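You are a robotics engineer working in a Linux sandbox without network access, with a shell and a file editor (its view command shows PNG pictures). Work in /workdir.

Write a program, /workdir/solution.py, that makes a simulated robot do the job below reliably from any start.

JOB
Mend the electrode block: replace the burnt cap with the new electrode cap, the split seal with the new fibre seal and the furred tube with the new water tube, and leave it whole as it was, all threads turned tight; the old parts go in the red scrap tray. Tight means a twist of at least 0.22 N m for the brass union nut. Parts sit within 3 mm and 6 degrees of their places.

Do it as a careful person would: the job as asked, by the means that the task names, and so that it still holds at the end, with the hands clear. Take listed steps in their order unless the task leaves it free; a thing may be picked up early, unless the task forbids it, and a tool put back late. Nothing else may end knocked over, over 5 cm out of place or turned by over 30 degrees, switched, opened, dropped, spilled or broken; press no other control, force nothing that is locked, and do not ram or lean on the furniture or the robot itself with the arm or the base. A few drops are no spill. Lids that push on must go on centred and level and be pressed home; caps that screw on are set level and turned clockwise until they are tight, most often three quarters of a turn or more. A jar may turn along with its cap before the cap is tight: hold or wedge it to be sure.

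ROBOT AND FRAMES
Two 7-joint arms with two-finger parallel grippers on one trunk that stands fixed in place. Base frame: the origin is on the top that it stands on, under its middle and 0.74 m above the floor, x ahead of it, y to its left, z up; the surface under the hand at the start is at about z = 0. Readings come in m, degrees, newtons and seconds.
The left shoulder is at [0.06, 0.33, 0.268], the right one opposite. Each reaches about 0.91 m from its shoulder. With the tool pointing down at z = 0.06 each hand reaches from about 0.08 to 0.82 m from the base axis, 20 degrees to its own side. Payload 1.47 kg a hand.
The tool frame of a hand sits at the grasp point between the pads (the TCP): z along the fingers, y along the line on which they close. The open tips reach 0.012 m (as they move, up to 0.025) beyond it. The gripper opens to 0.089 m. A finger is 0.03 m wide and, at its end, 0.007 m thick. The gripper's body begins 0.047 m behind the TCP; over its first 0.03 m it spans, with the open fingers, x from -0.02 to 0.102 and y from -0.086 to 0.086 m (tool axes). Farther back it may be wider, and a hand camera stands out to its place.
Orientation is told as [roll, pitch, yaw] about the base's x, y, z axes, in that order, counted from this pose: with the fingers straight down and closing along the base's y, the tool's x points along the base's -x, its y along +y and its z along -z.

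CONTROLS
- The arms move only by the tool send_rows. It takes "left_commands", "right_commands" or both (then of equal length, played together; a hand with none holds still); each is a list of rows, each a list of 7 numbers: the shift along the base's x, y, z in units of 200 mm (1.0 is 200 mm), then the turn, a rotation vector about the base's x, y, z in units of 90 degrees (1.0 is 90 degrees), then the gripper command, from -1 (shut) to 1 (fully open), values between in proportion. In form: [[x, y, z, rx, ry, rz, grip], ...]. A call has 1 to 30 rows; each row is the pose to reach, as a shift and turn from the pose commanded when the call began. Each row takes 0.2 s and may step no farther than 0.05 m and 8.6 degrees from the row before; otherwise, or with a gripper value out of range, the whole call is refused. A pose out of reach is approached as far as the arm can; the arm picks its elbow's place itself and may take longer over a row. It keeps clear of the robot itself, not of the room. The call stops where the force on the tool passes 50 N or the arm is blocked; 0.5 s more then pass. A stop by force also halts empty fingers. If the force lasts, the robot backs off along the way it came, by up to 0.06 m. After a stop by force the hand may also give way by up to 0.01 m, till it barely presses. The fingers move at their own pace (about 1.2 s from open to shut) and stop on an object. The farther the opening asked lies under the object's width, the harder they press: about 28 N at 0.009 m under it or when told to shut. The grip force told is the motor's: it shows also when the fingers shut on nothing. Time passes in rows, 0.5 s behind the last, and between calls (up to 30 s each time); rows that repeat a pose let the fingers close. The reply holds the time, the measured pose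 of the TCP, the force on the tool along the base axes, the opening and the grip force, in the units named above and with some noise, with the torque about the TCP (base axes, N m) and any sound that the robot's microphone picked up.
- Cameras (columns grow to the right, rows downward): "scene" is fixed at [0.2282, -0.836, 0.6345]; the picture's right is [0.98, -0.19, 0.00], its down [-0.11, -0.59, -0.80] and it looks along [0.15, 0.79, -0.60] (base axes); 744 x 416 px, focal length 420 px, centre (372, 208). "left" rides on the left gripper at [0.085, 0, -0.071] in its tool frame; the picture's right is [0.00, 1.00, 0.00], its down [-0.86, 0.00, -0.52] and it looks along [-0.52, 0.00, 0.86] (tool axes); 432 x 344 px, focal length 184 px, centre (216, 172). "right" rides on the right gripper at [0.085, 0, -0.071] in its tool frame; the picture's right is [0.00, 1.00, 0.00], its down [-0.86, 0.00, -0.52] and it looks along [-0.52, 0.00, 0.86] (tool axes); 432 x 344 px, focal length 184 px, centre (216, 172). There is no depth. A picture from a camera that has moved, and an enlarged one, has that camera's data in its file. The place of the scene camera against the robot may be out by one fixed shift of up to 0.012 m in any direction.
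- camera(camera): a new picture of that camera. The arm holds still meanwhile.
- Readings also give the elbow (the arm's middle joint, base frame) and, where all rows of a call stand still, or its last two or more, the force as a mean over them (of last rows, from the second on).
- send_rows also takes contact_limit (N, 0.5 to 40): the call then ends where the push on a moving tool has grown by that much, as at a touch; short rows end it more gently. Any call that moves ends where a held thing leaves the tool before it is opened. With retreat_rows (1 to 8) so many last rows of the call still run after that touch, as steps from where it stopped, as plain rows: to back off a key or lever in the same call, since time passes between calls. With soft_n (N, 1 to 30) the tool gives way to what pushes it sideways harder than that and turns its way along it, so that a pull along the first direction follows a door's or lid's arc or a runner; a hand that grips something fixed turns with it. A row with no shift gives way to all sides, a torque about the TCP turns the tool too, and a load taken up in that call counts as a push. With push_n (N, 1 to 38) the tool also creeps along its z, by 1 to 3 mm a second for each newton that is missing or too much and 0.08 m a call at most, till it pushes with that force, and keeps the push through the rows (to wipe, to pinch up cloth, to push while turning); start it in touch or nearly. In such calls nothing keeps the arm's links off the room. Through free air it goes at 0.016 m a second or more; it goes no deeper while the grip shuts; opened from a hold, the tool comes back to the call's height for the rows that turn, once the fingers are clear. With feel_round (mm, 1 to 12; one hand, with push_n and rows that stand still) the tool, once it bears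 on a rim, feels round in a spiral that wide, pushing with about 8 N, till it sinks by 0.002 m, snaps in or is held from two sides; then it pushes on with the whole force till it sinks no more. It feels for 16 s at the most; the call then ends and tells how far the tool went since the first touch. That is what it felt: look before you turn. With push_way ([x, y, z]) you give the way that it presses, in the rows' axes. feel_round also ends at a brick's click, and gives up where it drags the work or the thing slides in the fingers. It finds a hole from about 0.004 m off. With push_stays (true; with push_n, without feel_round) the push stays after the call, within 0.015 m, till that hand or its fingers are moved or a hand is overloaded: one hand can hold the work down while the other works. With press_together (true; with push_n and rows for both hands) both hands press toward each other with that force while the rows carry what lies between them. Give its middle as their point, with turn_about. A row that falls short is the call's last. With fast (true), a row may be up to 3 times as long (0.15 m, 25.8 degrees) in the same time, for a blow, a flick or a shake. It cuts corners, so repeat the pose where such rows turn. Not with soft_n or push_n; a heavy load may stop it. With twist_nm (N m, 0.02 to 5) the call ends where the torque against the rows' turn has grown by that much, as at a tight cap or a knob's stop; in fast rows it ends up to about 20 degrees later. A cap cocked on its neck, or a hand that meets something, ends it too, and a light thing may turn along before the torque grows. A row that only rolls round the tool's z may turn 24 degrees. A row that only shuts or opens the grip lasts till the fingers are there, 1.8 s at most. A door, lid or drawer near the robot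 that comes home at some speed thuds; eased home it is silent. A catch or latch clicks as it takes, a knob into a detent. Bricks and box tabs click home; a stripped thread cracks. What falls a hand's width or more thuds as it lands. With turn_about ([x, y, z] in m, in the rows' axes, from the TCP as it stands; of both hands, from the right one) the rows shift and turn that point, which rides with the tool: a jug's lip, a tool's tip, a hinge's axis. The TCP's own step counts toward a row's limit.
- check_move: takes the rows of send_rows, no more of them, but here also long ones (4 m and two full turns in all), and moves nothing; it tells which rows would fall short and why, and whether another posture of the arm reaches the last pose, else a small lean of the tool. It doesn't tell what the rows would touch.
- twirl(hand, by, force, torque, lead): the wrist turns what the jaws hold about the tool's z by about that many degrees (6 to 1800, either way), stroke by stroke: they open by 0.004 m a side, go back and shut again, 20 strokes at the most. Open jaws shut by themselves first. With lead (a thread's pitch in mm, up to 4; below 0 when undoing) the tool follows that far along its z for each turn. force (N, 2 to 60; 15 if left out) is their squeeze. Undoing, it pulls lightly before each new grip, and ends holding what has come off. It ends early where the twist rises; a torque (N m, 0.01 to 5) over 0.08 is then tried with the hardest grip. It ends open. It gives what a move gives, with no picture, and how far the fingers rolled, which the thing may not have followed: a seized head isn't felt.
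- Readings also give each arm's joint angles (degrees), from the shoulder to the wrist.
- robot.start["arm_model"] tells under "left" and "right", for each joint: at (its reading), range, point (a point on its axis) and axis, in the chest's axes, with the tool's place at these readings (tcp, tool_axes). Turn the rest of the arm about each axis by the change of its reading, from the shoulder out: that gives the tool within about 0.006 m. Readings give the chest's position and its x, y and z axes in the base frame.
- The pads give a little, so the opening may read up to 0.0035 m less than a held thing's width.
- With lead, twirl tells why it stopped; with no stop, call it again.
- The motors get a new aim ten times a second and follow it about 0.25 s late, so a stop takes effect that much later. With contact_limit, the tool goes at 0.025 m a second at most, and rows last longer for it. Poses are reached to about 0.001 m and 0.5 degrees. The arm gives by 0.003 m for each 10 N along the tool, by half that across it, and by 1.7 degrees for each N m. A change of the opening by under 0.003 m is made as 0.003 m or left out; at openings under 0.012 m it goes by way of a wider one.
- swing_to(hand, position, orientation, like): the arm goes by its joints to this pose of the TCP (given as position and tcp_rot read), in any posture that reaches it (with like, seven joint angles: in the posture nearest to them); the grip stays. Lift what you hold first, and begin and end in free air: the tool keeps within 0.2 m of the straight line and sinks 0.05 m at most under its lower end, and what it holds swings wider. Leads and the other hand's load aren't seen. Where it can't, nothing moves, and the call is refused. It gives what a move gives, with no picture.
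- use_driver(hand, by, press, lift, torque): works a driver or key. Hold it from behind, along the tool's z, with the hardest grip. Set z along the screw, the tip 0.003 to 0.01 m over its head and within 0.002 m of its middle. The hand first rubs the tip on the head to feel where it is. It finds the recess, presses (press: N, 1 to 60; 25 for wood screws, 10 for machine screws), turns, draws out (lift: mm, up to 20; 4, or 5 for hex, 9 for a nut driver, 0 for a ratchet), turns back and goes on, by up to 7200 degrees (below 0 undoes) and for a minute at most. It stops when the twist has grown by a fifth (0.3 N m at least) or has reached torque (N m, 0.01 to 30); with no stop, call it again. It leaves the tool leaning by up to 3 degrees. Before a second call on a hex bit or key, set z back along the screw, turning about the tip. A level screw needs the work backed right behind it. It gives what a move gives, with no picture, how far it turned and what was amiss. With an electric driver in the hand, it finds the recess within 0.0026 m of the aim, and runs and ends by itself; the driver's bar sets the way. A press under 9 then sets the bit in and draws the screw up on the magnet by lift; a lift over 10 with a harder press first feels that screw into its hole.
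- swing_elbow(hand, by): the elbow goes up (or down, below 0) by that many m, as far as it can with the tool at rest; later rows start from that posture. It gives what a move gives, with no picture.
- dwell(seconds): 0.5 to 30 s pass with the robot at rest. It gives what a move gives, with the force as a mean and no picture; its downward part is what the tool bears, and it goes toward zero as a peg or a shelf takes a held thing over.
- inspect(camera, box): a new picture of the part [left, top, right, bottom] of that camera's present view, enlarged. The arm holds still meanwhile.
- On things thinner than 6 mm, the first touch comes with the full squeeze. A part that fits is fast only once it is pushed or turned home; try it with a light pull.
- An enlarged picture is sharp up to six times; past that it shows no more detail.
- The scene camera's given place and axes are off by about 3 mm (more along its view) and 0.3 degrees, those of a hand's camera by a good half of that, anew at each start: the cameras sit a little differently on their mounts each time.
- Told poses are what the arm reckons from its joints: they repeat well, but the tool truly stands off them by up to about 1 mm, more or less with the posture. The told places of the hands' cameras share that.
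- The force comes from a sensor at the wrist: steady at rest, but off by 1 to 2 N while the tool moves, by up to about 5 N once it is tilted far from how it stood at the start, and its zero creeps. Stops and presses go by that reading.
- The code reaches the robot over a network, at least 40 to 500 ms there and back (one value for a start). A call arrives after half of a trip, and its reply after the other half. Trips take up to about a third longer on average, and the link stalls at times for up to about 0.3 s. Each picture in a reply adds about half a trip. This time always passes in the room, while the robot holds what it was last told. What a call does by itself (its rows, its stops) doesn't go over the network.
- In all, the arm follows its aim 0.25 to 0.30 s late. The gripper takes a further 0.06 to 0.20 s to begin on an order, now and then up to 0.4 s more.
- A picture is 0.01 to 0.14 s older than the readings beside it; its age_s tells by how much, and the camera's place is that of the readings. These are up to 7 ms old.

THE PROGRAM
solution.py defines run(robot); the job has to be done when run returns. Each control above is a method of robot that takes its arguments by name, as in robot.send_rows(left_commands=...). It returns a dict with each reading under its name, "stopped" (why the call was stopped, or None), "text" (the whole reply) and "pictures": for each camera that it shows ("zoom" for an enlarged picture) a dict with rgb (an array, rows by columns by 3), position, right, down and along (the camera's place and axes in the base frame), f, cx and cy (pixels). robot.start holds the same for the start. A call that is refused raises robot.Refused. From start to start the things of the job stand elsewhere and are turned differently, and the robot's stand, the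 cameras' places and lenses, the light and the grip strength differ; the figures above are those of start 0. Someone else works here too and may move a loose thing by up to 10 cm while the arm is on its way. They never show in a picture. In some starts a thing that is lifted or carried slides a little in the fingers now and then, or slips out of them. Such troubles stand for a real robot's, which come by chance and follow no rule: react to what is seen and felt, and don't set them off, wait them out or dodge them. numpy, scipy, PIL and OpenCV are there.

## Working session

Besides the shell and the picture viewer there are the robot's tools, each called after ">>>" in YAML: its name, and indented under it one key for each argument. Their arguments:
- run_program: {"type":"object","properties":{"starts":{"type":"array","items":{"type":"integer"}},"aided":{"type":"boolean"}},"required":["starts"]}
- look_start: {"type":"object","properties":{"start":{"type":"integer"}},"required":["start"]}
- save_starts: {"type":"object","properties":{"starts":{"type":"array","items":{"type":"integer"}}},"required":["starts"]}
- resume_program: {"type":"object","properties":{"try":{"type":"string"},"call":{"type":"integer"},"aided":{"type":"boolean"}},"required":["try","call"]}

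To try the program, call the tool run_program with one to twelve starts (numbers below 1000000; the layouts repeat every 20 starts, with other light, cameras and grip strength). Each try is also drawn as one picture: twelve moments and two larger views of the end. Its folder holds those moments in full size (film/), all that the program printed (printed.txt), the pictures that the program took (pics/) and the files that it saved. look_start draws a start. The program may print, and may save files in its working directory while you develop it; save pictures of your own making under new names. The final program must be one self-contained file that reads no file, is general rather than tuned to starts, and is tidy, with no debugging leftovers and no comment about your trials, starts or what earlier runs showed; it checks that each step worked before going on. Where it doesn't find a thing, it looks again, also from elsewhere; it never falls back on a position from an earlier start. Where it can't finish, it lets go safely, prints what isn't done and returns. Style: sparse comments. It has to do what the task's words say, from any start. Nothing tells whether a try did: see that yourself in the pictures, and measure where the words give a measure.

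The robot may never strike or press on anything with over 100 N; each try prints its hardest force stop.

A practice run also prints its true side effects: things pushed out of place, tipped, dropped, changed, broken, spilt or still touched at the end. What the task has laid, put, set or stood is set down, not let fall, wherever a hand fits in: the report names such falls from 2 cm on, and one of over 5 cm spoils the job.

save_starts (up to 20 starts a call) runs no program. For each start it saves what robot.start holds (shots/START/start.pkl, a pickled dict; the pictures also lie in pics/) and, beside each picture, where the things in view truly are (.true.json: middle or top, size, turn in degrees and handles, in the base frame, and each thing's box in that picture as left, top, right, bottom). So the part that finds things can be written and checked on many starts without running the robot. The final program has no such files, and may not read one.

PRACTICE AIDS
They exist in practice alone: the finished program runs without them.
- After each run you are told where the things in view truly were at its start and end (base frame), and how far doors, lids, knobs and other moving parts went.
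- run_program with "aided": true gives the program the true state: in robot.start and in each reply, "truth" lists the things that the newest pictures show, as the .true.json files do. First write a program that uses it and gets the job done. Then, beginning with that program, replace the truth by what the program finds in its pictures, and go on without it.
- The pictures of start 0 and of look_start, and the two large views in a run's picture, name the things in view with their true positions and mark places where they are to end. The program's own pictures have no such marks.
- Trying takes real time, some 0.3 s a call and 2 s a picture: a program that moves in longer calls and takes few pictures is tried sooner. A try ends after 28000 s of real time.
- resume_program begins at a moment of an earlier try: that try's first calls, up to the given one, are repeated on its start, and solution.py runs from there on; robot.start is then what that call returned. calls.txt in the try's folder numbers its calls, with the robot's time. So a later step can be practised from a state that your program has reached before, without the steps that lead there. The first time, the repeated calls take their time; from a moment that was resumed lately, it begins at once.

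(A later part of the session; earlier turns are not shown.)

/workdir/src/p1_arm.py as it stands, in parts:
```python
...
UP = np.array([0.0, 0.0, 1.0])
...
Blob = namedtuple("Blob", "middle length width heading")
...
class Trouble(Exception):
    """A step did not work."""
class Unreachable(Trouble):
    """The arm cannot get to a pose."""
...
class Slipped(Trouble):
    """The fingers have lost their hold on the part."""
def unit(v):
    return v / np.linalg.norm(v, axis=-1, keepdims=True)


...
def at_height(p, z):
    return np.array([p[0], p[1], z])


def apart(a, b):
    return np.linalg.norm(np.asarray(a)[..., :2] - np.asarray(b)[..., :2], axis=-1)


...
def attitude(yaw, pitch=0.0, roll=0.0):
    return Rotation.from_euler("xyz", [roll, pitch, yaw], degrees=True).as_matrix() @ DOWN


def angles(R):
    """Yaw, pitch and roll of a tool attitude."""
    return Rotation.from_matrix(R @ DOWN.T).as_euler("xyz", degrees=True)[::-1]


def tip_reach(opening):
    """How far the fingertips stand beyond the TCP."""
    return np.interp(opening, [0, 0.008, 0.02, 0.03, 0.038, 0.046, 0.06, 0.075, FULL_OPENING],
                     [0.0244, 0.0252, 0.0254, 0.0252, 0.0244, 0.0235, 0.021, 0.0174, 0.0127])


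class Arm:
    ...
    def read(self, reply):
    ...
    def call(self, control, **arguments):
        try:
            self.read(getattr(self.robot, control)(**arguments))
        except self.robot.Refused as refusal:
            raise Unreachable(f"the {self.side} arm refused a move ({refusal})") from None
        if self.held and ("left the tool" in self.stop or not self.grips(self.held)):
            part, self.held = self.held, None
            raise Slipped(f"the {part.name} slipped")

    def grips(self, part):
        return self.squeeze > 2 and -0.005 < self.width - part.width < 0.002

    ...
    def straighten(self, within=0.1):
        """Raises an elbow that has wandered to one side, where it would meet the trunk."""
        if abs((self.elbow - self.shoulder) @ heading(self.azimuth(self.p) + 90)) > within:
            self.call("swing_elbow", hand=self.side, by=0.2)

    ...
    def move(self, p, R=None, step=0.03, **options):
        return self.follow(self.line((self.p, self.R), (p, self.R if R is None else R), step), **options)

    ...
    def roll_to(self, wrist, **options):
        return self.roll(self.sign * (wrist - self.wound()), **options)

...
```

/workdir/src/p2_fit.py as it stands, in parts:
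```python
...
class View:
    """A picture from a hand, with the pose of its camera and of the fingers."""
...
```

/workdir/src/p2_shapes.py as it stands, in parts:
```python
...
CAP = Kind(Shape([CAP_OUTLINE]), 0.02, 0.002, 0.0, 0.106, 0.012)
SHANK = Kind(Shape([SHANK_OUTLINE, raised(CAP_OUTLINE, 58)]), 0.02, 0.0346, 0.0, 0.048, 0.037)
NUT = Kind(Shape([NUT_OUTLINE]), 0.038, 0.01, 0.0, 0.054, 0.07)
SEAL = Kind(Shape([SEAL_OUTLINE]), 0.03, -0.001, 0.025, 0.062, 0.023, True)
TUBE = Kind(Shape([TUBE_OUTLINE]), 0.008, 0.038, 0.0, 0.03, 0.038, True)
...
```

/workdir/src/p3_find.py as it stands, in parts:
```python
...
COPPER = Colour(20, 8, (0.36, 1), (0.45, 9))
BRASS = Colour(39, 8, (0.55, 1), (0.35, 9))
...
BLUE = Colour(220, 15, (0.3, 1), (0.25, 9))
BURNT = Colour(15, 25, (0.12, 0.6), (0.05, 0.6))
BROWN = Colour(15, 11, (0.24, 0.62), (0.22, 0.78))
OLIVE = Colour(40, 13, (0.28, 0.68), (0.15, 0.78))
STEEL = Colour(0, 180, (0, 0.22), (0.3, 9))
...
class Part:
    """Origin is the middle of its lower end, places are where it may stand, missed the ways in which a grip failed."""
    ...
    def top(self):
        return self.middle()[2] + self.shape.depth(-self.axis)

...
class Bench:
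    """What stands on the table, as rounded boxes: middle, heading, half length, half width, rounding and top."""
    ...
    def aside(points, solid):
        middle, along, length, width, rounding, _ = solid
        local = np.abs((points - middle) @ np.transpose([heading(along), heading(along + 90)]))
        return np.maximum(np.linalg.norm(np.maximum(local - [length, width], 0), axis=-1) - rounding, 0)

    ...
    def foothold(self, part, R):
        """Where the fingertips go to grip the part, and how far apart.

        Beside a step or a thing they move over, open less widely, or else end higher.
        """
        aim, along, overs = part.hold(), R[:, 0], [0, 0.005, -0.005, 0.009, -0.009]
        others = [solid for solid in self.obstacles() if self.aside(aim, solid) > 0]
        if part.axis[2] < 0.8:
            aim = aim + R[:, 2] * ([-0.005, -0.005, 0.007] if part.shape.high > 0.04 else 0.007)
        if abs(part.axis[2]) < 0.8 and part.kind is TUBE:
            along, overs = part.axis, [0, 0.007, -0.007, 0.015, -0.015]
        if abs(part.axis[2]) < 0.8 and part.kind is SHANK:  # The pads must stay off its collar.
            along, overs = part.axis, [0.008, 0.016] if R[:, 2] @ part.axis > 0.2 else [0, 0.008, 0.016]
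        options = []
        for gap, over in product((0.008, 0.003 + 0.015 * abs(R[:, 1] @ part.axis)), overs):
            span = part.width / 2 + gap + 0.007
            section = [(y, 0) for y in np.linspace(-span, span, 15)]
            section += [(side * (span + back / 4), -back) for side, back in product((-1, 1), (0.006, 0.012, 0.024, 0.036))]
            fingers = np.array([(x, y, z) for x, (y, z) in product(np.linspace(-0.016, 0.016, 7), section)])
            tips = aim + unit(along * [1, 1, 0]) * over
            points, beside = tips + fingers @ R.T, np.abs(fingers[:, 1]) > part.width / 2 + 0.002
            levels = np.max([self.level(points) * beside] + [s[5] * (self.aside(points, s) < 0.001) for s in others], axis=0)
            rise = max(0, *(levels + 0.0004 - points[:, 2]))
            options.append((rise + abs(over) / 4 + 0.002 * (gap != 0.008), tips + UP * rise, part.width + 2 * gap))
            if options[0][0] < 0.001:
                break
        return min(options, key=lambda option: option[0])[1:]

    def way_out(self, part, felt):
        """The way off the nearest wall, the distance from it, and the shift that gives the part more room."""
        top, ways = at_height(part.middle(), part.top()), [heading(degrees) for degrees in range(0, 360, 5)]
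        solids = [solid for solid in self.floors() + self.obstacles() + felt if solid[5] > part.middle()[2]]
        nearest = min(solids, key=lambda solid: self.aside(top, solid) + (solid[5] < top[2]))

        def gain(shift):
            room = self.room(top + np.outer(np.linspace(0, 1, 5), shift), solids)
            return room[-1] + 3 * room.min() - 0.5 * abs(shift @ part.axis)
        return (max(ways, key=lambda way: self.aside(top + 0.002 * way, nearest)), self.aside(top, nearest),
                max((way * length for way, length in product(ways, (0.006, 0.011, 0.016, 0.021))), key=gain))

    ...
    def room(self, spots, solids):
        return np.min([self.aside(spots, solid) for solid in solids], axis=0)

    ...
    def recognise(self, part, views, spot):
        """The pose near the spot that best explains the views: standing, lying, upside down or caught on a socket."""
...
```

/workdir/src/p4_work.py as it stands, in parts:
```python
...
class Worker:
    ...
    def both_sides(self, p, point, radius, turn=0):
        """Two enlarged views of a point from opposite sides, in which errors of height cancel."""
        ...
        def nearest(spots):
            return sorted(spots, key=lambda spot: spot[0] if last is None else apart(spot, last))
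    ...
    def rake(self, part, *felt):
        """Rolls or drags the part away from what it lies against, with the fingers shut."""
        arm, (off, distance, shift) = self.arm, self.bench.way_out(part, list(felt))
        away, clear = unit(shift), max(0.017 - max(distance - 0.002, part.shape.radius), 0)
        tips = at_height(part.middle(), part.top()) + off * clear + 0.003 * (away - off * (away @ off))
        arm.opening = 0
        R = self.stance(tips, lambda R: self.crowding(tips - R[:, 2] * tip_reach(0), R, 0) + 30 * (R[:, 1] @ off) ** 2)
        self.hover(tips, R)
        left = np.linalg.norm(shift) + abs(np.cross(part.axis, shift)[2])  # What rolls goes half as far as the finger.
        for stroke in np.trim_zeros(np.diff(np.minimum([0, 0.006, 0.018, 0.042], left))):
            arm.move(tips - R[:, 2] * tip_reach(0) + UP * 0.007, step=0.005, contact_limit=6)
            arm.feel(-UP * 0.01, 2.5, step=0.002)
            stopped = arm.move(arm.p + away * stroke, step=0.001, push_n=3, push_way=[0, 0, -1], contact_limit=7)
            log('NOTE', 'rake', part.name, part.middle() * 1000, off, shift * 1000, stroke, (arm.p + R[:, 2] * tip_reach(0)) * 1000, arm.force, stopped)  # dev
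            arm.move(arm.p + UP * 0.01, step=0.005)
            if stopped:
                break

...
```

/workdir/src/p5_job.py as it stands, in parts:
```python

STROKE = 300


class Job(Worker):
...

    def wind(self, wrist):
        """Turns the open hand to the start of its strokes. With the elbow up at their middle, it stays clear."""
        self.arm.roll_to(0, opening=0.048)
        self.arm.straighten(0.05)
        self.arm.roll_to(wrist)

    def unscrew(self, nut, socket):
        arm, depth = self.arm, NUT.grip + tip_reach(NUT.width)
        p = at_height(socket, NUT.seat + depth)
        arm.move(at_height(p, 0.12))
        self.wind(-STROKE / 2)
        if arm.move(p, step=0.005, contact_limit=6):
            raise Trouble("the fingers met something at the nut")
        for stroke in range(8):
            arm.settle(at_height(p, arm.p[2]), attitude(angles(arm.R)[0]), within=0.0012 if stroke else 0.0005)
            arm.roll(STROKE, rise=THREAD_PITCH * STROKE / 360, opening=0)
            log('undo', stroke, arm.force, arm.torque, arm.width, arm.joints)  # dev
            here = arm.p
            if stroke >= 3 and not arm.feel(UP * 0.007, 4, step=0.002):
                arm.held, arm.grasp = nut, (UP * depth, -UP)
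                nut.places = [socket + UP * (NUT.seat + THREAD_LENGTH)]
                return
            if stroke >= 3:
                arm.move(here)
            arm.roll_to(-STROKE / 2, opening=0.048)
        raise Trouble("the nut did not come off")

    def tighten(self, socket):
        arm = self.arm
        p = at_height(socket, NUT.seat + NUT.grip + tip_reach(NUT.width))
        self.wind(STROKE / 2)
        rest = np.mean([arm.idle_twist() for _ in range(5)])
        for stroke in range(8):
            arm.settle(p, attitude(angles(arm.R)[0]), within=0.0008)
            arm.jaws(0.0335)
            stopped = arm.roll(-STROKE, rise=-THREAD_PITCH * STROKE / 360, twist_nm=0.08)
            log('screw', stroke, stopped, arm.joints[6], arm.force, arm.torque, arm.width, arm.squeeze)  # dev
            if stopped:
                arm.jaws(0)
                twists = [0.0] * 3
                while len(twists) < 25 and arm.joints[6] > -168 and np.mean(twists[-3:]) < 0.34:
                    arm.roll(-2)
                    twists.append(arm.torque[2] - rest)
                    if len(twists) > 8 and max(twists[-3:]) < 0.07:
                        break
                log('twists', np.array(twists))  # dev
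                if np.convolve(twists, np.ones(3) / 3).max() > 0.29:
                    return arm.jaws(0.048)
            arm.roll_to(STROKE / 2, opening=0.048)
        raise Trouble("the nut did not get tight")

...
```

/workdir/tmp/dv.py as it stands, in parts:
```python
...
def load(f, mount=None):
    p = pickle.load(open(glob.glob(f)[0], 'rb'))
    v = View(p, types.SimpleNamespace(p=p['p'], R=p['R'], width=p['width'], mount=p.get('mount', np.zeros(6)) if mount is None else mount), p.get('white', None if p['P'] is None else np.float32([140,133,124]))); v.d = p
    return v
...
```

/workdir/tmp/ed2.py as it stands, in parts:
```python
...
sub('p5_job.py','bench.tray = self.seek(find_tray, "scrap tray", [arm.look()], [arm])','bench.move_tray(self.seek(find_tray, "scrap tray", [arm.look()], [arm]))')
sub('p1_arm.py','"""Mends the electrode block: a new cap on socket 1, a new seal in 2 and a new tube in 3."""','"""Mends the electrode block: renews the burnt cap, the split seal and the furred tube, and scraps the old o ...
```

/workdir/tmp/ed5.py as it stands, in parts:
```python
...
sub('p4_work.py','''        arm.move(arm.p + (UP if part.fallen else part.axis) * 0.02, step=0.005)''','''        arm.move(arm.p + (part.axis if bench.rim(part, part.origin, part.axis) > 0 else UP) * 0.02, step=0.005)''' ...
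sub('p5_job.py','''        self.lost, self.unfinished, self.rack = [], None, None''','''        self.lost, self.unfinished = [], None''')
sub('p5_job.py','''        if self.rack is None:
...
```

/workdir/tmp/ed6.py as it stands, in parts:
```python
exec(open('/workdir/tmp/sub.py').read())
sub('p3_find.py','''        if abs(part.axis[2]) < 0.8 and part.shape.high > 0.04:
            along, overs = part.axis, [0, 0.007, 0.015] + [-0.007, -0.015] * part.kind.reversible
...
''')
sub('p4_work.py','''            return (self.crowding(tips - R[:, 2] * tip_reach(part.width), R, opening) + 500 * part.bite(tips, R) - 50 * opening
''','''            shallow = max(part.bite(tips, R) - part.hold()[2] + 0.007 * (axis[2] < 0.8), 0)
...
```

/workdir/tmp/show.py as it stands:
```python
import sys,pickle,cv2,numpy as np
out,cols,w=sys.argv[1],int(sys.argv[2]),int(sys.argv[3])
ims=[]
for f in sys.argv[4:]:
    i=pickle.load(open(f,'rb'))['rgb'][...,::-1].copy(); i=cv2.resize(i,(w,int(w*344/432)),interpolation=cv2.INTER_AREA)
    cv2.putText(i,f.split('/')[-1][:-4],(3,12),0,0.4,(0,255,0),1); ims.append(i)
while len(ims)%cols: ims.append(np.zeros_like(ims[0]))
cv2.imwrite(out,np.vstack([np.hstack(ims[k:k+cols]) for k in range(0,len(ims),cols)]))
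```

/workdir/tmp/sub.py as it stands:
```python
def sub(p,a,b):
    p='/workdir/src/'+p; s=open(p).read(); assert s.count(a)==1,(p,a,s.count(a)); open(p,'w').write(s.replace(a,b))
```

View /workdir/tmp/a.png

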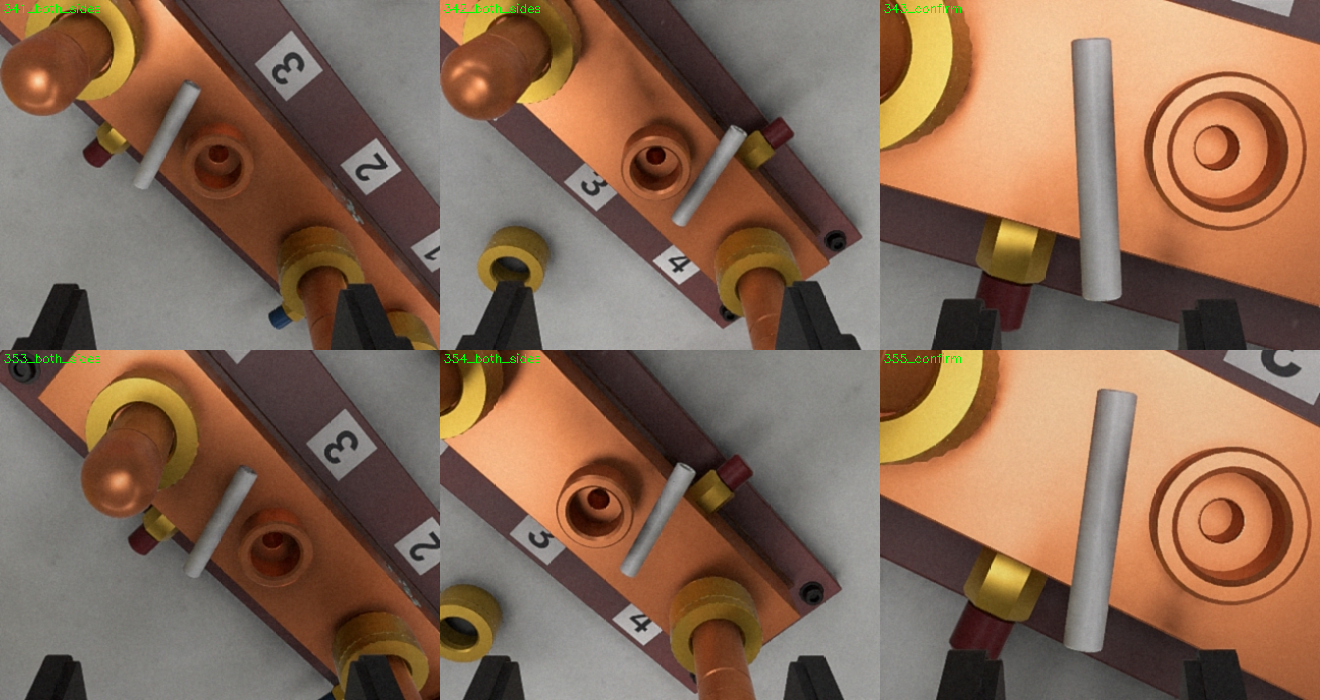

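```bash
cd /workdir && grep -v "rake\|^  \|Traceback" runs/072_start14/printed.txt | cut -c1-130 | head -42; echo; grep -v hyp runs/072_start12/log.txt | awk -F'[ c]' '$3>=709 && $3<=760' | cut -c1-170 | head -14;  grep -v hyp runs/072_start12/log.txt | awk -F'[ c]' '$3>=760 && $3<=1168' | grep -c recog; grep -v hyp runs/072_start12/log.txt | awk -F'[ c]' '$3>=760 && $3<=1168' | grep "array" | cut -c1-170 | tail -8
```

```text
[62s c33 p10] SLIP burnt cap [404.9   62.4  160.51] 0.0 22.0
Trying again: own drop of the burnt cap.
Trying again: the burnt cap was not between the fingers.
[489s c268 p95] NOTE take burnt cap [354.  75.  21.] [ 0.97  0.14 -0.17] [9. 0. 0.]
[555s c308 p106] SLIP new cap [369.63 136.32 152.96] 0.0 22.2
Trying again: own drop of the new cap.
[584s c323 p113] NOTE take new cap [293. 102.  11.] [-0.45  0.88 -0.14] [116.   0.   0.]
[616s c338 p116] NOTE take new cap [213. 110.  11.] [ 0.64  0.76 -0.15] [49. 45.  0.]
[627s c344 p116] SLIP new cap [205.8  102.07  33.1 ] 0.0 22.1
Trying again: the new cap slipped.
[653s c359 p121] NOTE slid new cap [ 1.26 -0.65  3.01] [-21.55  -0.04] 0.76
Trying again: the new cap did not go in.
[751s c392 p126] NOTE take new cap [269. 130.  10.] [ 0.94  0.29 -0.15] [16.  0.  0.]
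[816s c422 p131] NOTE slid new cap [-2.5  -0.39  2.65] [-19.24  -0.07] 0.62
Trying again: the new cap did not go in.
[887s c445 p135] NOTE take new cap [267. 130.  11.] [ 0.94  0.27 -0.21] [16.  0.  0.]
[919s c461 p138] NOTE take new cap [189. 121.  12.] [ 0.85  0.5  -0.15] [31. 45.  0.]
Trying again: the parts board was not where it had been.
[1052s c524 p147] SLIP nut [313.48  80.7  151.5 ] 0.0 22.7
Trying again: own drop of the nut.
[1506s c772 p247] NOTE take nut [418. -60.  67.] [-0.99  0.    0.17] [-2.  0.  0.]
Trying again: the nut was not between the fingers.
[1600s c819 p261] NOTE take nut [327.  77.  19.] [ 0.42 -0.   -0.91] [ 27. -24.   0.]
[1617s c826 p261] SLIP nut [286.92 112.52 174.54] 0.0 22.2
Trying again: the nut slipped.
[1637s c836 p265] NOTE take nut [262. 122.  11.] [ 0.  0. -1.] [-120.   45.    0.]
[1652s c843 p265] SLIP nut [260.14 119.79 179.7 ] 0.0 23.4
Trying again: the nut slipped.
[1672s c853 p269] NOTE take nut [266. 125.  14.] [ 0.  0. -1.] [-120.   45.    0.]
[1715s c870 p272] NOTE take nut [212. 130.  20.] [ 0.63  0.78 -0.01] [52. 45. -0.]
[1769s c902 p274] SLIP shank [418.26 150.13 152.32] 0.0 21.1
Trying again: own drop of the shank.
[1805s c917 p281] NOTE take shank [504. 222.  12.] [-0.62 -0.78 -0.1 ] [51.  0.  0.]
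[1834s c932 p284] NOTE take shank [271. 131.  12.] [-0.47 -0.88 -0.09] [-118.   45.    0.]
Trying again: the seal was not between the fingers.
[1972s c1003 p296] SLIP seal [392.07 141.18 157.07] 0.0 21.7
Trying again: own drop of the seal.
[2242s c1156 p318] SLIP shank [413.13  49.14 152.33] 0.0 21.4
Trying again: own drop of the shank.
[2329s c1204 p330] SLIP furred tube [397.21  -3.55 152.66] 0.0 22.9
Trying again: own drop of the furred tube.
[2345s c1214 p335] NOTE take furred tube [396.  30.  67.] [-0.19  0.92  0.35] [-78.  24.   0.]

[1512s c709 p183] locate [267.41 474.53   3.37] off [ 0.11 -0.62  0.11] q 0.83
[1512s c709 p183]    colour tube 1.0
[1512s c709 p183] NOTE take tube [293. 480.   3.] [0.98 0.22 0.  ] [-167.    0.    0.]
[1519s c712 p183] grip tube 0.0071 27.9 [0.98 0.22 0.  ] [-167.06    0.      0.  ]
[1529s c716 p183] lower tube True [ 0.43  0.57 -0.78]
[1536s c721 p185] recognise tube [234.42 528.56   4.  ] (array([223.44, 545.25,  -2.52]), array([ 0.26, -0.5 ,  0.82]), np.float64(0.6642349141836166))
[1550s c727 p188] recognise tube [248.42 441.63   4.  ] (array([235.03, 399.8 ,  37.34]), array([ 0.98,  0.2 , -0.  ]), np.float64(0.49392370978991196))
[1559s c732 p190] recognise tube [300.51 453.14   4.  ] None
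[1577s c740 p193] recognise tube [279.67 351.8   30.  ] (array([248.25, 334.22,  24.54]), array([0.98, 0.2 , 0.01]), np.float64(0.5988066735413093))
[1587s c745 p195] recognise tube [414.31 316.84  22.  ] None
[1597s c750 p197] recognise tube [122.5  209.91   4.  ] None
[1607s c755 p199] recognise tube [470.14 282.59  22.  ] None
69
[2315s c1096 p334] recognise tube [ 366.36 -413.13    4.  ] (array([ 335.12, -428.89,   16.02]), array([ 0.85,  0.53, -0.  ]), np.float64(0.5433871732746499))
[2323s c1100 p336] recognise tube [ 462.77 -403.87    4.  ] (array([ 500.68, -393.69,    5.4 ]), array([-1.  , -0.  ,  0.01]), np.float64(0.6336742233111496))
[2346s c1112 p339] recognise tube [577.14 -77.29   4.  ] (array([585.28, -63.74,  -0.76]), array([ 0.47, -0.01,  0.89]), np.float64(0.6550064547322503))
[2378s c1126 p342] recognise tube [ 504.47 -283.98    4.  ] (array([ 503.97, -325.46,   18.12]), array([-0.,  1., -0.]), np.float64(0.5651883990710018))
[2385s c1130 p344] recognise tube [ 504.37 -363.88    4.  ] (array([ 503.78, -362.6 ,   11.91]), array([0.  , 0.99, 0.12]), np.float64(0.5601724511083169))
[2423s c1149 p350] recognise tube [ 298.15 -451.82    4.  ] (array([ 291.25, -453.91,   12.62]), array([ 0.85,  0.53, -0.  ]), np.float64(0.665728371007533))
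[2434s c1155 p352] recognise tube [289.42 528.56   4.  ] (array([242.93, 511.31,  -6.54]), array([ 0.37, -0.15,  0.91]), np.float64(0.6410103426659225))
[2452s c1165 p356] recognise tube [206.92 576.19   4.  ] (array([247.82, 508.05,   1.95]), array([-0.56,  0.83,  0.01]), np.float64(0.8344355325712713))
```

```bash
cd /workdir && cat > tmp/lib.py <<'E'
import pickle, glob, types, sys
import numpy as np
np.set_printoptions(precision=2, suppress=True, linewidth=200)
LOUD = [False]
def log(*a):
    if LOUD[0]: print(*a)
SRC = __import__('os').environ.get('SRC', 'src')
for f in ('p1_arm', 'p2_fit', 'p2_shapes', 'p3_find', 'p4_work', 'p5_job'): exec(open(f'/workdir/{SRC}/{f}.py').read())
def pic(folder, n):
    return pickle.load(open(glob.glob(f'/workdir/runs/{folder}/{n:03d}_*.pkl')[0], 'rb'))
def view(folder, n):
    p = pic(folder, n)
    return View(p, types.SimpleNamespace(p=p['p'], R=p['R'], width=p['width'], mount=p['mount']), p['white'])
def bench(folder):
    s, h, sh, tray, _, _ = pickle.load(open(f'/workdir/runs/{folder}/bench.pkl', 'rb'))
    return Bench(s, h, sh, Blob(*tray))
PARTS = {'burnt cap': (CAP, BURNT), 'new cap': (CAP, COPPER), 'cap': (CAP, COPPER), 'nut': (NUT, BRASS), 'shank': (SHANK, COPPER), 'seal': (SEAL, BLUE),
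         'split seal': (SEAL, BROWN), 'tube': (TUBE, STEEL), 'furred tube': (TUBE, OLIVE)}
def part(name): return Part(name, *PARTS[name], worn=name.split()[0] in ('burnt', 'split', 'furred'))
E
python3 tmp/show.py tmp/a.png 4 380 $(ls runs/072_start12/18[45]*.pkl runs/072_start14/01[2-5]*.pkl runs/072_start14/12[01]*.pkl); grep -v hyp runs/072_start14/log.txt | awk -F'[ c]' '$3>=33 && $3<=75 || $3>=344 && $3<=385' | cut -c1-180
```

```text
[62s c33 p10] SLIP burnt cap [404.9   62.4  160.51] 0.0 22.0
[67s c39 p13] recognise burnt cap [404.84  62.38  56.  ] None
[82s c46 p16] recognise burnt cap [461.25 -23.72  10.  ] (array([435.85, -30.72,  16.09]), array([ 0.03, -0.95,  0.31]), np.float64(0.6676265647763112))
[95s c55 p19] recognise burnt cap [367.25 -24.46  22.  ] (array([357.08,   4.4 ,  21.97]), array([-0.  , -0.99,  0.14]), np.float64(0.5986970177559349))
[102s c59 p21] recognise burnt cap [352.34 200.17  22.  ] None
[116s c67 p24] recognise burnt cap [353.44  88.39  22.  ] (array([360.79,  87.44,  18.34]), array([-0.14, -0.54,  0.83]), np.float64(0.7269593689176772))
[627s c344 p116] SLIP new cap [205.8  102.07  33.1 ] 0.0 22.1
[634s c350 p119] recognise new cap [212.89 110.33  10.  ] (array([204.66, 103.84,  -0.88]), array([0.2 , 0.34, 0.92]), np.float64(0.8546379662518735))
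[642s c353 p120] locate [204.69 102.3   -0.88] off [ 0.03 -1.54 -0.  ] q 0.45
[642s c353 p120]    colour new cap 0.88
[648s c356 p120] grip new cap 0.0199 27.8 [0.21 0.34 0.92] [77.73  0.    0.  ]
[653s c359 p121] regard new cap was [ 0.97  0.   27.5 ] [-21.88  -0.  ] seen [ 2.23 -0.65 30.5 ] [-21.55  -0.04] q [0.76 0.68 0.66 0.28 0.66 0.25]
[653s c359 p121] NOTE slid new cap [ 1.26 -0.65  3.01] [-21.55  -0.04] 0.76
[656s c362 p121] insert new cap None [-0.15 -0.18  6.05]
[658s c363 p121] insert new cap {'force': 8, 'soft_n': 1} [ 0.64 -1.36  5.77]
[675s c364 p121] insert new cap {'force': 6, 'rows': 2, 'feel_round': 4} [2.09 3.56 6.05]
[678s c367 p122] regard new cap was [ 2.23 -0.65 30.5 ] [-21.55  -0.04] seen [ 1.23 -0.64 29.41] [-19.41  -0.07] q [0.76 0.69 0.3  0.24 0.68 0.23]
[682s c370 p122] insert new cap None [ 0.08 -0.6   6.14]
[684s c371 p122] insert new cap {'force': 8, 'soft_n': 1} [ 0.37 -1.01  6.08]
[701s c372 p122] insert new cap {'force': 6, 'rows': 2, 'feel_round': 4} [ 2.05 -0.34  6.44]
[703s c375 p123] regard new cap was [ 1.23 -0.64 29.41] [-19.41  -0.07] seen [ 1.09 -0.46 29.49] [-18.04  -0.05] q [0.75 0.7  0.28 0.28 0.68 0.4 ]
[706s c378 p123] insert new cap None [ 0.14 -0.32  5.97]
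[709s c379 p123] insert new cap {'force': 8, 'soft_n': 1} [ 0.37 -0.67  5.97]
[726s c380 p123] insert new cap {'force': 6, 'rows': 2, 'feel_round': 4} [-1.04 -3.    5.44]
[733s c384 p123] lower new cap True [ 0.14  0.3  -0.8 ]
```

View /workdir/tmp/a.png

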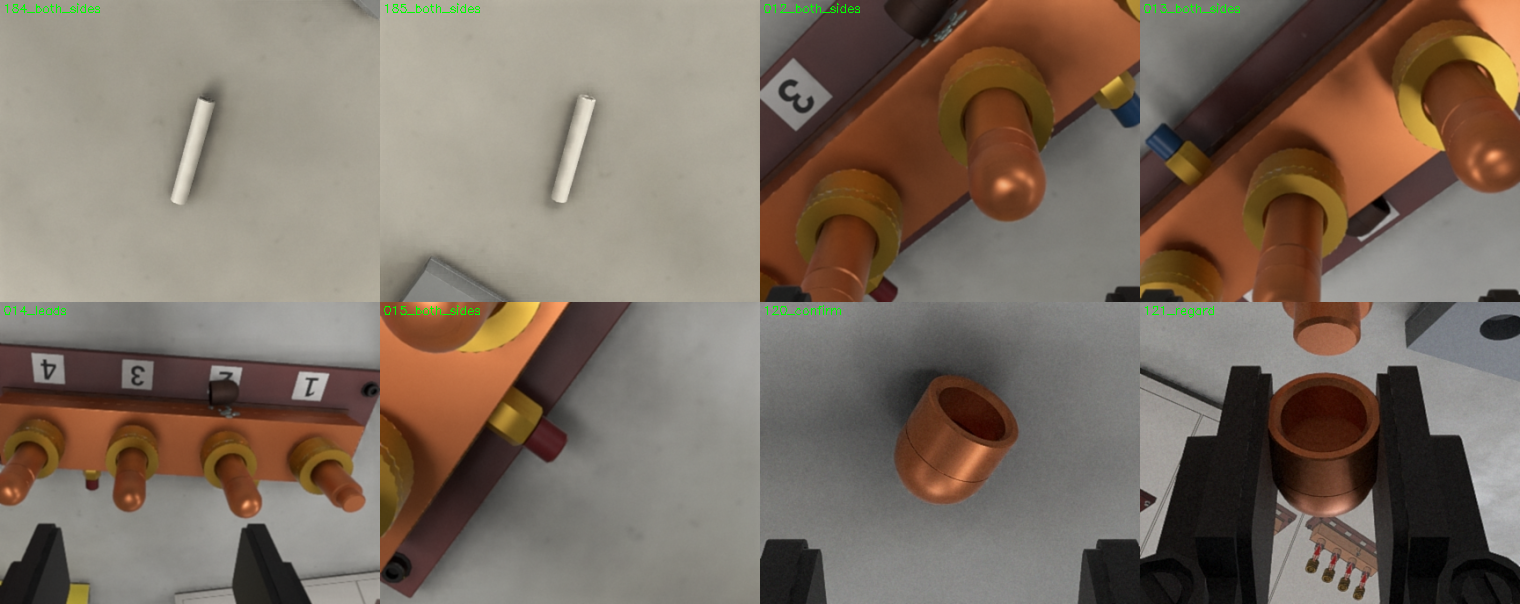

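```bash
cd /workdir; nproc; df -h . | tail -1; python3 - <<'E'
exec(open('/workdir/tmp/lib.py').read())
p=pic('072_start4',117)
for t in p['truth'][:3]: print(t)
print([t['name'] for t in p['truth']])
import re,os
n=0
for f in sorted(glob.glob('runs/*/log.txt')):
    c=sum('recognise' in l for l in open(f)); d=os.path.dirname(f)
    if c and os.path.exists(d+'/bench.pkl') and glob.glob(d+'/*both_sides.pkl'): n+=c; print(d[5:],c,end='; ')
print(n)
LOUD[0]=True
b=bench('072_start12')
b.recognise(part('tube'),[view('072_start12',184),view('072_start12',185)],np.array([.2344,.5286,.004]))
print([t for t in pic('072_start12',185)['truth'] if 'tube' in t['name']])
E
```

```text
2
/dev/vda        252G  9.6G   72G  12% /
{'name': 'electrode shank', 'centre': [0.35, 0.055, 0.081], 'size': [0.028, 0.028, 0.067], 'yaw': -90.0, 'tilt': 0, 'foot_top_z': [0.048, 0.115]}
{'name': 'fibre seal', 'centre': [0.35, -0.015, 0.064], 'size': [0.03, 0.03, 0.004], 'yaw': 145.0, 'tilt': 0, 'foot_top_z': [0.062, 0.066]}
{'name': 'electrode shank', 'centre': [0.35, -0.015, 0.081], 'size': [0.028, 0.028, 0.067], 'yaw': -56.0, 'tilt': 0, 'foot_top_z': [0.048, 0.115]}
['electrode shank', 'fibre seal', 'electrode shank', 'water tube', 'fibre seal', 'electrode shank', 'electrode shank', 'brass union nut', 'electrode cap', 'brass union nut', 'electrode cap', 'brass union nut', 'electrode cap', 'brass union nut', 'electrode cap', 'burnt cap']
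033_start32 3; 033_start36 3; 033_start37 2; 033_start38 2; 033_start39 10; 033_start40 2; 034_start0 11; 034_start1 16; 034_start15 10; 035_start12 21; 035_start15 9; 035_start6 5; 040_start41 3; 040_start42 2; 040_start43 2; 040_start44 8; 040_start45 2; 040_start46 3; 042_start47 2; 042_start48 6; 042_start49 2; 042_start50 2; 042_start51 7; 042_start52 2; 042_start53 3; 042_start54 2; 044_start2 34; 044_start3 16; 044_start4 15; 044_start5 22; 044_start7 4; 044_start9 18; 050_start10 15; 050_start11 10; 050_start13 130; 050_start14 78; 050_start16 8; 050_start18 8; 053_start0 36; 053_start1 22; 053_start12 15; 053_start6 50; 053_start8 92; 058_start55 2; 058_start56 4; 058_start57 2; 058_start58 2; 058_start59 100; 058_start60 2; 059_start61 2; 059_start62 2; 059_start63 2; 059_start64 2; 059_start65 2; 059_start66 2; 059_start67 4; 059_start68 7; 060_start10 33; 060_start15 21; 060_start17 14; 060_start18 16; 060_start2 49; 060_start5 46; 063_start15 10; 065_start5 30; 069_start0 15; 069_start11 29; 069_start13 8; 069_start16 27; 069_start3 26; 069_start7 36; 071_start70 2; 071_start71 2; 071_start72 3; 071_start73 2; 071_start74 2; 071_start75 2; 071_start76 3; 071_start77 5; 071_start78 2; 071_start79 2; 072_start1 14; 072_start12 116; 072_start14 98; 072_start4 45; 072_start6 31; 072_start9 14; 1551
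  hyp 0.77 1.15 0.35 False [-0.55  0.83  0.  ]
  hyp 0.77 1.15 0.35 False [-0.55  0.83 -0.  ]
  hyp 0.77 1.15 0.35 False [-0.55  0.83 -0.  ]
  hyp 0.77 1.15 0.35 False [-0.55  0.83  0.  ]
  hyp 0.77 1.13 0.35 False [-0.55  0.83 -0.  ]
  hyp 0.3 1.02 0.22 False [-0.03 -0.14  0.99]
  hyp 0.3 1.02 0.04 False [-0.35  0.42  0.83]
  hyp 0.32 0.99 0.0 False [ 0.26 -0.5   0.82]
recognise tube [234.4 528.6   4. ] (array([246.31, 511.2 ,  -4.95]), array([-0.35,  0.42,  0.83]), np.float64(0.6606720608472824))
[{'name': 'water tube', 'centre': [0.234, 0.527, 0.004], 'size': [0.008, 0.008, 0.052], 'yaw': 34.0, 'tilt': 90, 'foot_top_z': [-0.001, 0.009]}]
```

```bash
cd /workdir && cat > tmp/b1.py <<'E'
# collects recognise cases with truth -> tmp/cases.pkl
exec(open('/workdir/tmp/lib.py').read())
import re, os
TRUE = {'burnt cap': 'burnt cap', 'new cap': 'electrode cap', 'cap': 'electrode cap', 'nut': 'brass union nut', 'shank': 'electrode shank', 'seal': 'fibre seal', 'split seal': 'split seal', 'tube': 'water tube', 'furred tube': 'furred tube'}
cases, seen = [], set()
for f in sorted(glob.glob('runs/*/log.txt')):
    d = os.path.dirname(f)[5:]
    if not os.path.exists(f'runs/{d}/bench.pkl'): continue
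    b = bench(d)
    for l in open(f):
        m = re.match(r'\[\d+s c\d+ p(\d+)\] recognise ([a-z ]+) \[([^\]]*)\]', l)
        if not m: continue
        n, name, spot = int(m[1]), m[2], np.array(m[3].split(), float) / 1000
        try: p, q = pic(d, n), pic(d, n - 1)
        except IndexError: continue
        if p['name'] != 'both_sides' or q['name'] != 'both_sides' or not p['truth']: continue
        things = (p['truth'] or []) + (q['truth'] or [])
        def built_in(t):
            c = np.array(t['centre'])
            return t.get('tilt', 0) < 5 and apart(c, b.sockets).min() < 0.009 and (name in ('nut', 'new cap', 'cap', 'seal', 'tube', 'shank'))
        near = [t for t in things if t['name'] == TRUE[name] and np.abs(np.array(t['centre']) - spot)[:2].max() < 0.07 and not built_in(t)]
        t = min(near, key=lambda t: apart(t['centre'], spot), default=None)
        off = t and np.abs(np.array(t['centre']) - spot)[:2].max()
        kind = 'none' if t is None else 'pos' if off < 0.028 else 'edge'
        shanks = [np.array(t['centre']) for t in things if t['name'] == 'electrode shank' and t.get('tilt', 0) < 5]
        opened = [i for i in (1, 2) if shanks and apart(b.sockets[i], np.array(shanks)).min() > 0.012]
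        key = (d, name, kind, tuple(np.round(np.array(t['centre']) / 0.004)) if t else tuple(np.round(spot / 0.03)))
        if key in seen: continue
        seen.add(key)
        cases.append(dict(run=d, n=n, name=name, spot=spot, truth=t, kind=kind, open=opened[0] if opened else None, old='None' not in l))
pickle.dump(cases, open('tmp/cases.pkl', 'wb'))
from collections import Counter
print(Counter(c['kind'] for c in cases)); print(Counter((c['name'], round(c['truth'].get('tilt', 0) / 30) * 30) for c in cases if c['kind'] == 'pos'))
E
python3 tmp/b1.py
cat > tmp/b2.py <<'E'
# runs recognise on the cases: b2.py out kinds [stride]
exec(open('/workdir/tmp/lib.py').read())
import time, multiprocessing
cv2.setNumThreads(1)
cases = [c for c in pickle.load(open('tmp/cases.pkl', 'rb')) if c['kind'] in sys.argv[2].split(',')][::int(sys.argv[3]) if len(sys.argv) > 3 else 1]
def one(c):
    b = bench(c['run']); b.open = c['open']; t0 = time.process_time()
    fit = b.recognise(part(c['name']), [view(c['run'], c['n'] - 1), view(c['run'], c['n'])], c['spot'])
    return dict(c, fit=fit and tuple(fit), time=time.process_time() - t0)
with multiprocessing.Pool(2) as pool: pickle.dump(pool.map(one, cases, 4), open(sys.argv[1], 'wb'))
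E
cat > tmp/b3.py <<'E'
# scores: b3.py results [-v]
exec(open('/workdir/tmp/lib.py').read())
from collections import Counter
def verdict(c):
    t, fit, p = c['truth'], c['fit'], part(c['name'])
    if fit is None: return 'missed' if c['kind'] == 'pos' else 'nothing'
    if t is None: return 'false'
    middle = fit[0] + fit[1] * (0.0335 if c['name'] == 'shank' else p.shape.high / 2)
    tilt, true = np.degrees(np.arccos(np.clip(fit[1][2], -1, 1))), t.get('tilt', 0)
    if p.kind.reversible: tilt, true = min(tilt, 180 - tilt), min(true, 180 - true)
    return 'right' if np.linalg.norm(middle - t['centre']) < 0.0055 and abs(tilt - true) < 17 else 'wrong'
for f in sys.argv[1:]:
    if f == '-v': continue
    R = pickle.load(open(f, 'rb'))
    print(f, sorted(Counter((c['kind'], verdict(c)) for c in R).items()), 'time', round(np.mean([c['time'] for c in R]), 2))
    if '-v' in sys.argv:
        for c in R:
            if verdict(c) in ('missed', 'false', 'wrong'):
                print(' ', verdict(c), c['kind'], c['run'], c['n'], c['name'], c['truth'] and (c['truth']['centre'], c['truth'].get('tilt')), c['fit'] and ((c['fit'][0] + c['fit'][1] * part(c['name']).shape.high / 2).round(3).tolist(), int(np.degrees(np.arccos(np.clip(c['fit'][1][2], -1, 1)))), round(float(c['fit'][2]), 2)))
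E
export OMP_NUM_THREADS=1 OPENBLAS_NUM_THREADS=1; time python3 tmp/b2.py tmp/r0.pkl pos && python3 tmp/b3.py tmp/r0.pkl -v
```

```text
Counter({'none': 545, 'pos': 353, 'edge': 73})
Counter({('shank', 90): 62, ('new cap', 0): 49, ('seal', 0): 46, ('new cap', 90): 38, ('tube', 90): 29, ('nut', 90): 25, ('nut', 180): 21, ('nut', 0): 17, ('burnt cap', 90): 16, ('new cap', 120): 7, ('shank', 0): 5, ('shank', 120): 5, ('tube', 0): 4, ('new cap', 180): 4, ('burnt cap', 150): 3, ('burnt cap', 120): 3, ('burnt cap', 0): 3, ('split seal', 180): 3, ('seal', 150): 2, ('seal', 180): 2, ('nut', 150): 2, ('nut', 30): 1, ('furred tube', 90): 1, ('furred tube', 0): 1, ('new cap', 150): 1, ('seal', 120): 1, ('split seal', 0): 1, ('furred tube', 120): 1})
Still running in the background as job /tmp/bash_jobs.1000/86cb59bc1ed2 (pid 13443).
```

```bash
cd /workdir && python3 - <<'E'
exec(open('/workdir/tmp/sub.py').read())
sub('p5_job.py','''    def wind(self, wrist):
        """Turns the open hand to the start of its strokes. With the elbow up at their middle, it stays clear."""
        self.arm.roll_to(0, opening=0.048)
        self.arm.straighten(0.05)
        self.arm.roll_to(wrist)

    def unscrew(self, nut, socket):
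        arm, depth = self.arm, NUT.grip + tip_reach(NUT.width)
        p = at_height(socket, NUT.seat + depth)
        arm.move(at_height(p, 0.12))
        self.wind(-STROKE / 2)
        if arm.move(p, step=0.005, contact_limit=6):
            raise Trouble("the fingers met something at the nut")
        for stroke in range(8):
''','''    def wind(self, socket, wrist):
        """Brings the open hand down round the nut, turned to the start of its strokes, and gives its place."""
        arm, p = self.arm, at_height(socket, NUT.seat + NUT_DEPTH)
        arm.move(at_height(arm.p, max(arm.p[2], 0.12)))
        arm.move(at_height(p, 0.12), attitude(angles(arm.R)[0]))
        arm.roll_to(0, opening=0.048)
        arm.straighten(0.05)  # With the elbow up at the middle of the strokes, it stays clear through them.
        arm.roll_to(wrist)
        if arm.move(p, step=0.005, contact_limit=6):
            raise Trouble("the fingers met something at the nut")
        return p

    def unscrew(self, nut, socket):
        arm, p = self.arm, self.wind(socket, -STROKE / 2)
        for stroke in range(8):
''')
sub('p5_job.py','''nut, (UP * depth, -UP)''','''nut, (UP * NUT_DEPTH, -UP)''')
sub('p5_job.py','''        arm = self.arm
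        p = at_height(socket, NUT.seat + NUT.grip + tip_reach(NUT.width))
        self.wind(STROKE / 2)
''','''        arm, p = self.arm, self.wind(socket, STROKE / 2)
''')
sub('p5_job.py','''STROKE = 300
''','''STROKE = 300
NUT_DEPTH = NUT.grip + tip_reach(NUT.width)
''')
sub('p1_arm.py','''            raise Slipped(f"the {part.name} slipped")
''','''            raise Slipped(f"the {part.name} slipped")
        if "passed its limit" in self.stop:
            raise Unreachable(f"the {self.side} hand ran into something")
''')
sub('p3_find.py','''[0, 0.007, -0.007, 0.015, -0.015]''','''[0, 0.007, -0.007, 0.015, -0.015, 0.026, -0.026]''')
sub('p3_find.py','''        """The way off the nearest wall, the distance from it, and the shift that gives the part more room."""''','''        """The way off the nearest wall, how far to keep the fingers over that way, and the shift that gives more room."""''')
sub('p3_find.py','''        return (max(ways, key=lambda way: self.aside(top + 0.002 * way, nearest)), self.aside(top, nearest),
''','''        needed = 0.009 + np.clip(nearest[5] - top[2], 0, 0.032) / 4
        return (max(ways, key=lambda way: self.aside(top + 0.002 * way, nearest)),
                max(needed - max(self.aside(top, nearest) - 0.002, part.shape.radius), 0),
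''')
sub('p4_work.py','''        arm, (off, distance, shift) = self.arm, self.bench.way_out(part, list(felt))
        away, clear = unit(shift), max(0.017 - max(distance - 0.002, part.shape.radius), 0)
''','''        arm, (off, clear, shift) = self.arm, self.bench.way_out(part, list(felt))
        away = unit(shift)
''')
E
grep -h "passed its limit" runs/*/moves.txt | sed 's/.*stopped/stopped/' | cut -c1-70 | sed 's/[0-9]\+/N/g' | sort | uniq -c; grep -ho "stopped[^:]*: .*" runs/*/moves.txt | sed 's/[0-9]\+/N/g; s/left\|right/S/' | cut -c1-90 | sort | uniq -c | sort -rn | head
```

```text
     12 stopped in row N (left hand): the force on the tool passed its limit a
      1 stopped in row N (right hand): the force on the tool passed its limit 
    924 stopped in row N (S hand): the force on the tool changed by as much as was asked; the c
    741 stopped in row N (S hand): the force on the tool changed by as much as was asked; the 
    170 stopped in row N (S hand): the torque grew by the amount asked; the commanded pose is 
     29 stopped in row N (S hand): the held thing left the tool; the commanded pose is now the 
     24 stopped in row N (S hand): the torque grew by the amount asked; the commanded pose is n
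     24 stopped in row N (S hand): it sank and bears again, or is held from two sides; the comm
     15 stopped in row N (S hand): the held thing left the tool; the commanded pose is now the
     12 stopped in row N (S hand): the force on the tool passed its limit at N N (the readings
     10 stopped in row N (S hand): the force on the tool changed by as much as was asked; the
      6 stopped in row N (S hand): the held thing left the tool; the commanded pose is now th
```

```bash
cd /workdir; tail -n +3 /tmp/bash_jobs.1000/86cb59bc1ed2/stdout | cut -c1-170
```

```text
tmp/r0.pkl [(('pos', 'missed'), 8), (('pos', 'right'), 335), (('pos', 'wrong'), 10)] time 3.7
  missed pos 044_start5 76 tube ([0.344, 0.319, 0.032], 13) None
  wrong pos 050_start14 13 burnt cap ([0.397, -0.019, 0.057], 147) ([0.396, -0.019, 0.052], 22, 0.8)
  wrong pos 050_start14 276 new cap ([0.225, 0.098, 0.011], 0) ([0.225, 0.1, 0.013], 17, 0.85)
  wrong pos 060_start10 29 new cap ([0.342, 0.13, 0.022], 116) ([0.342, 0.129, 0.02], 73, 0.84)
  wrong pos 060_start10 32 new cap ([0.282, 0.182, 0.011], 132) ([0.282, 0.181, 0.007], 18, 0.88)
  wrong pos 060_start10 36 new cap ([0.282, 0.158, 0.011], 132) ([0.283, 0.159, 0.011], 10, 0.83)
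  wrong pos 060_start5 118 shank ([0.374, 0.207, 0.013], 95) ([0.368, 0.205, 0.006], 95, 0.74)
  missed pos 065_start5 5 shank ([0.373, 0.209, 0.013], 95) None
  missed pos 069_start7 46 nut ([0.056, -0.001, 0.011], 180) None
  missed pos 072_start12 105 nut ([0.066, -0.031, 0.011], 0) None
  missed pos 072_start12 185 tube ([0.234, 0.527, 0.004], 90) None
  missed pos 072_start14 24 burnt cap ([0.362, 0.084, 0.022], 90) None
  wrong pos 072_start14 119 new cap ([0.207, 0.106, 0.01], 98) ([0.207, 0.108, 0.009], 23, 0.85)
  wrong pos 072_start14 128 new cap ([0.212, 0.082, 0.01], 98) ([0.212, 0.084, 0.01], 19, 0.84)
  missed pos 072_start14 150 nut ([0.329, 0.078, 0.018], 152) None
  wrong pos 072_start4 117 nut ([0.277, -0.109, 0.018], 154) ([0.278, -0.11, 0.017], 25, 0.77)
  missed pos 072_start4 124 nut ([0.349, -0.085, 0.081], 180) None
  wrong pos 072_start6 28 new cap ([0.275, 0.193, 0.011], 132) ([0.276, 0.191, 0.008], 19, 0.83)
```

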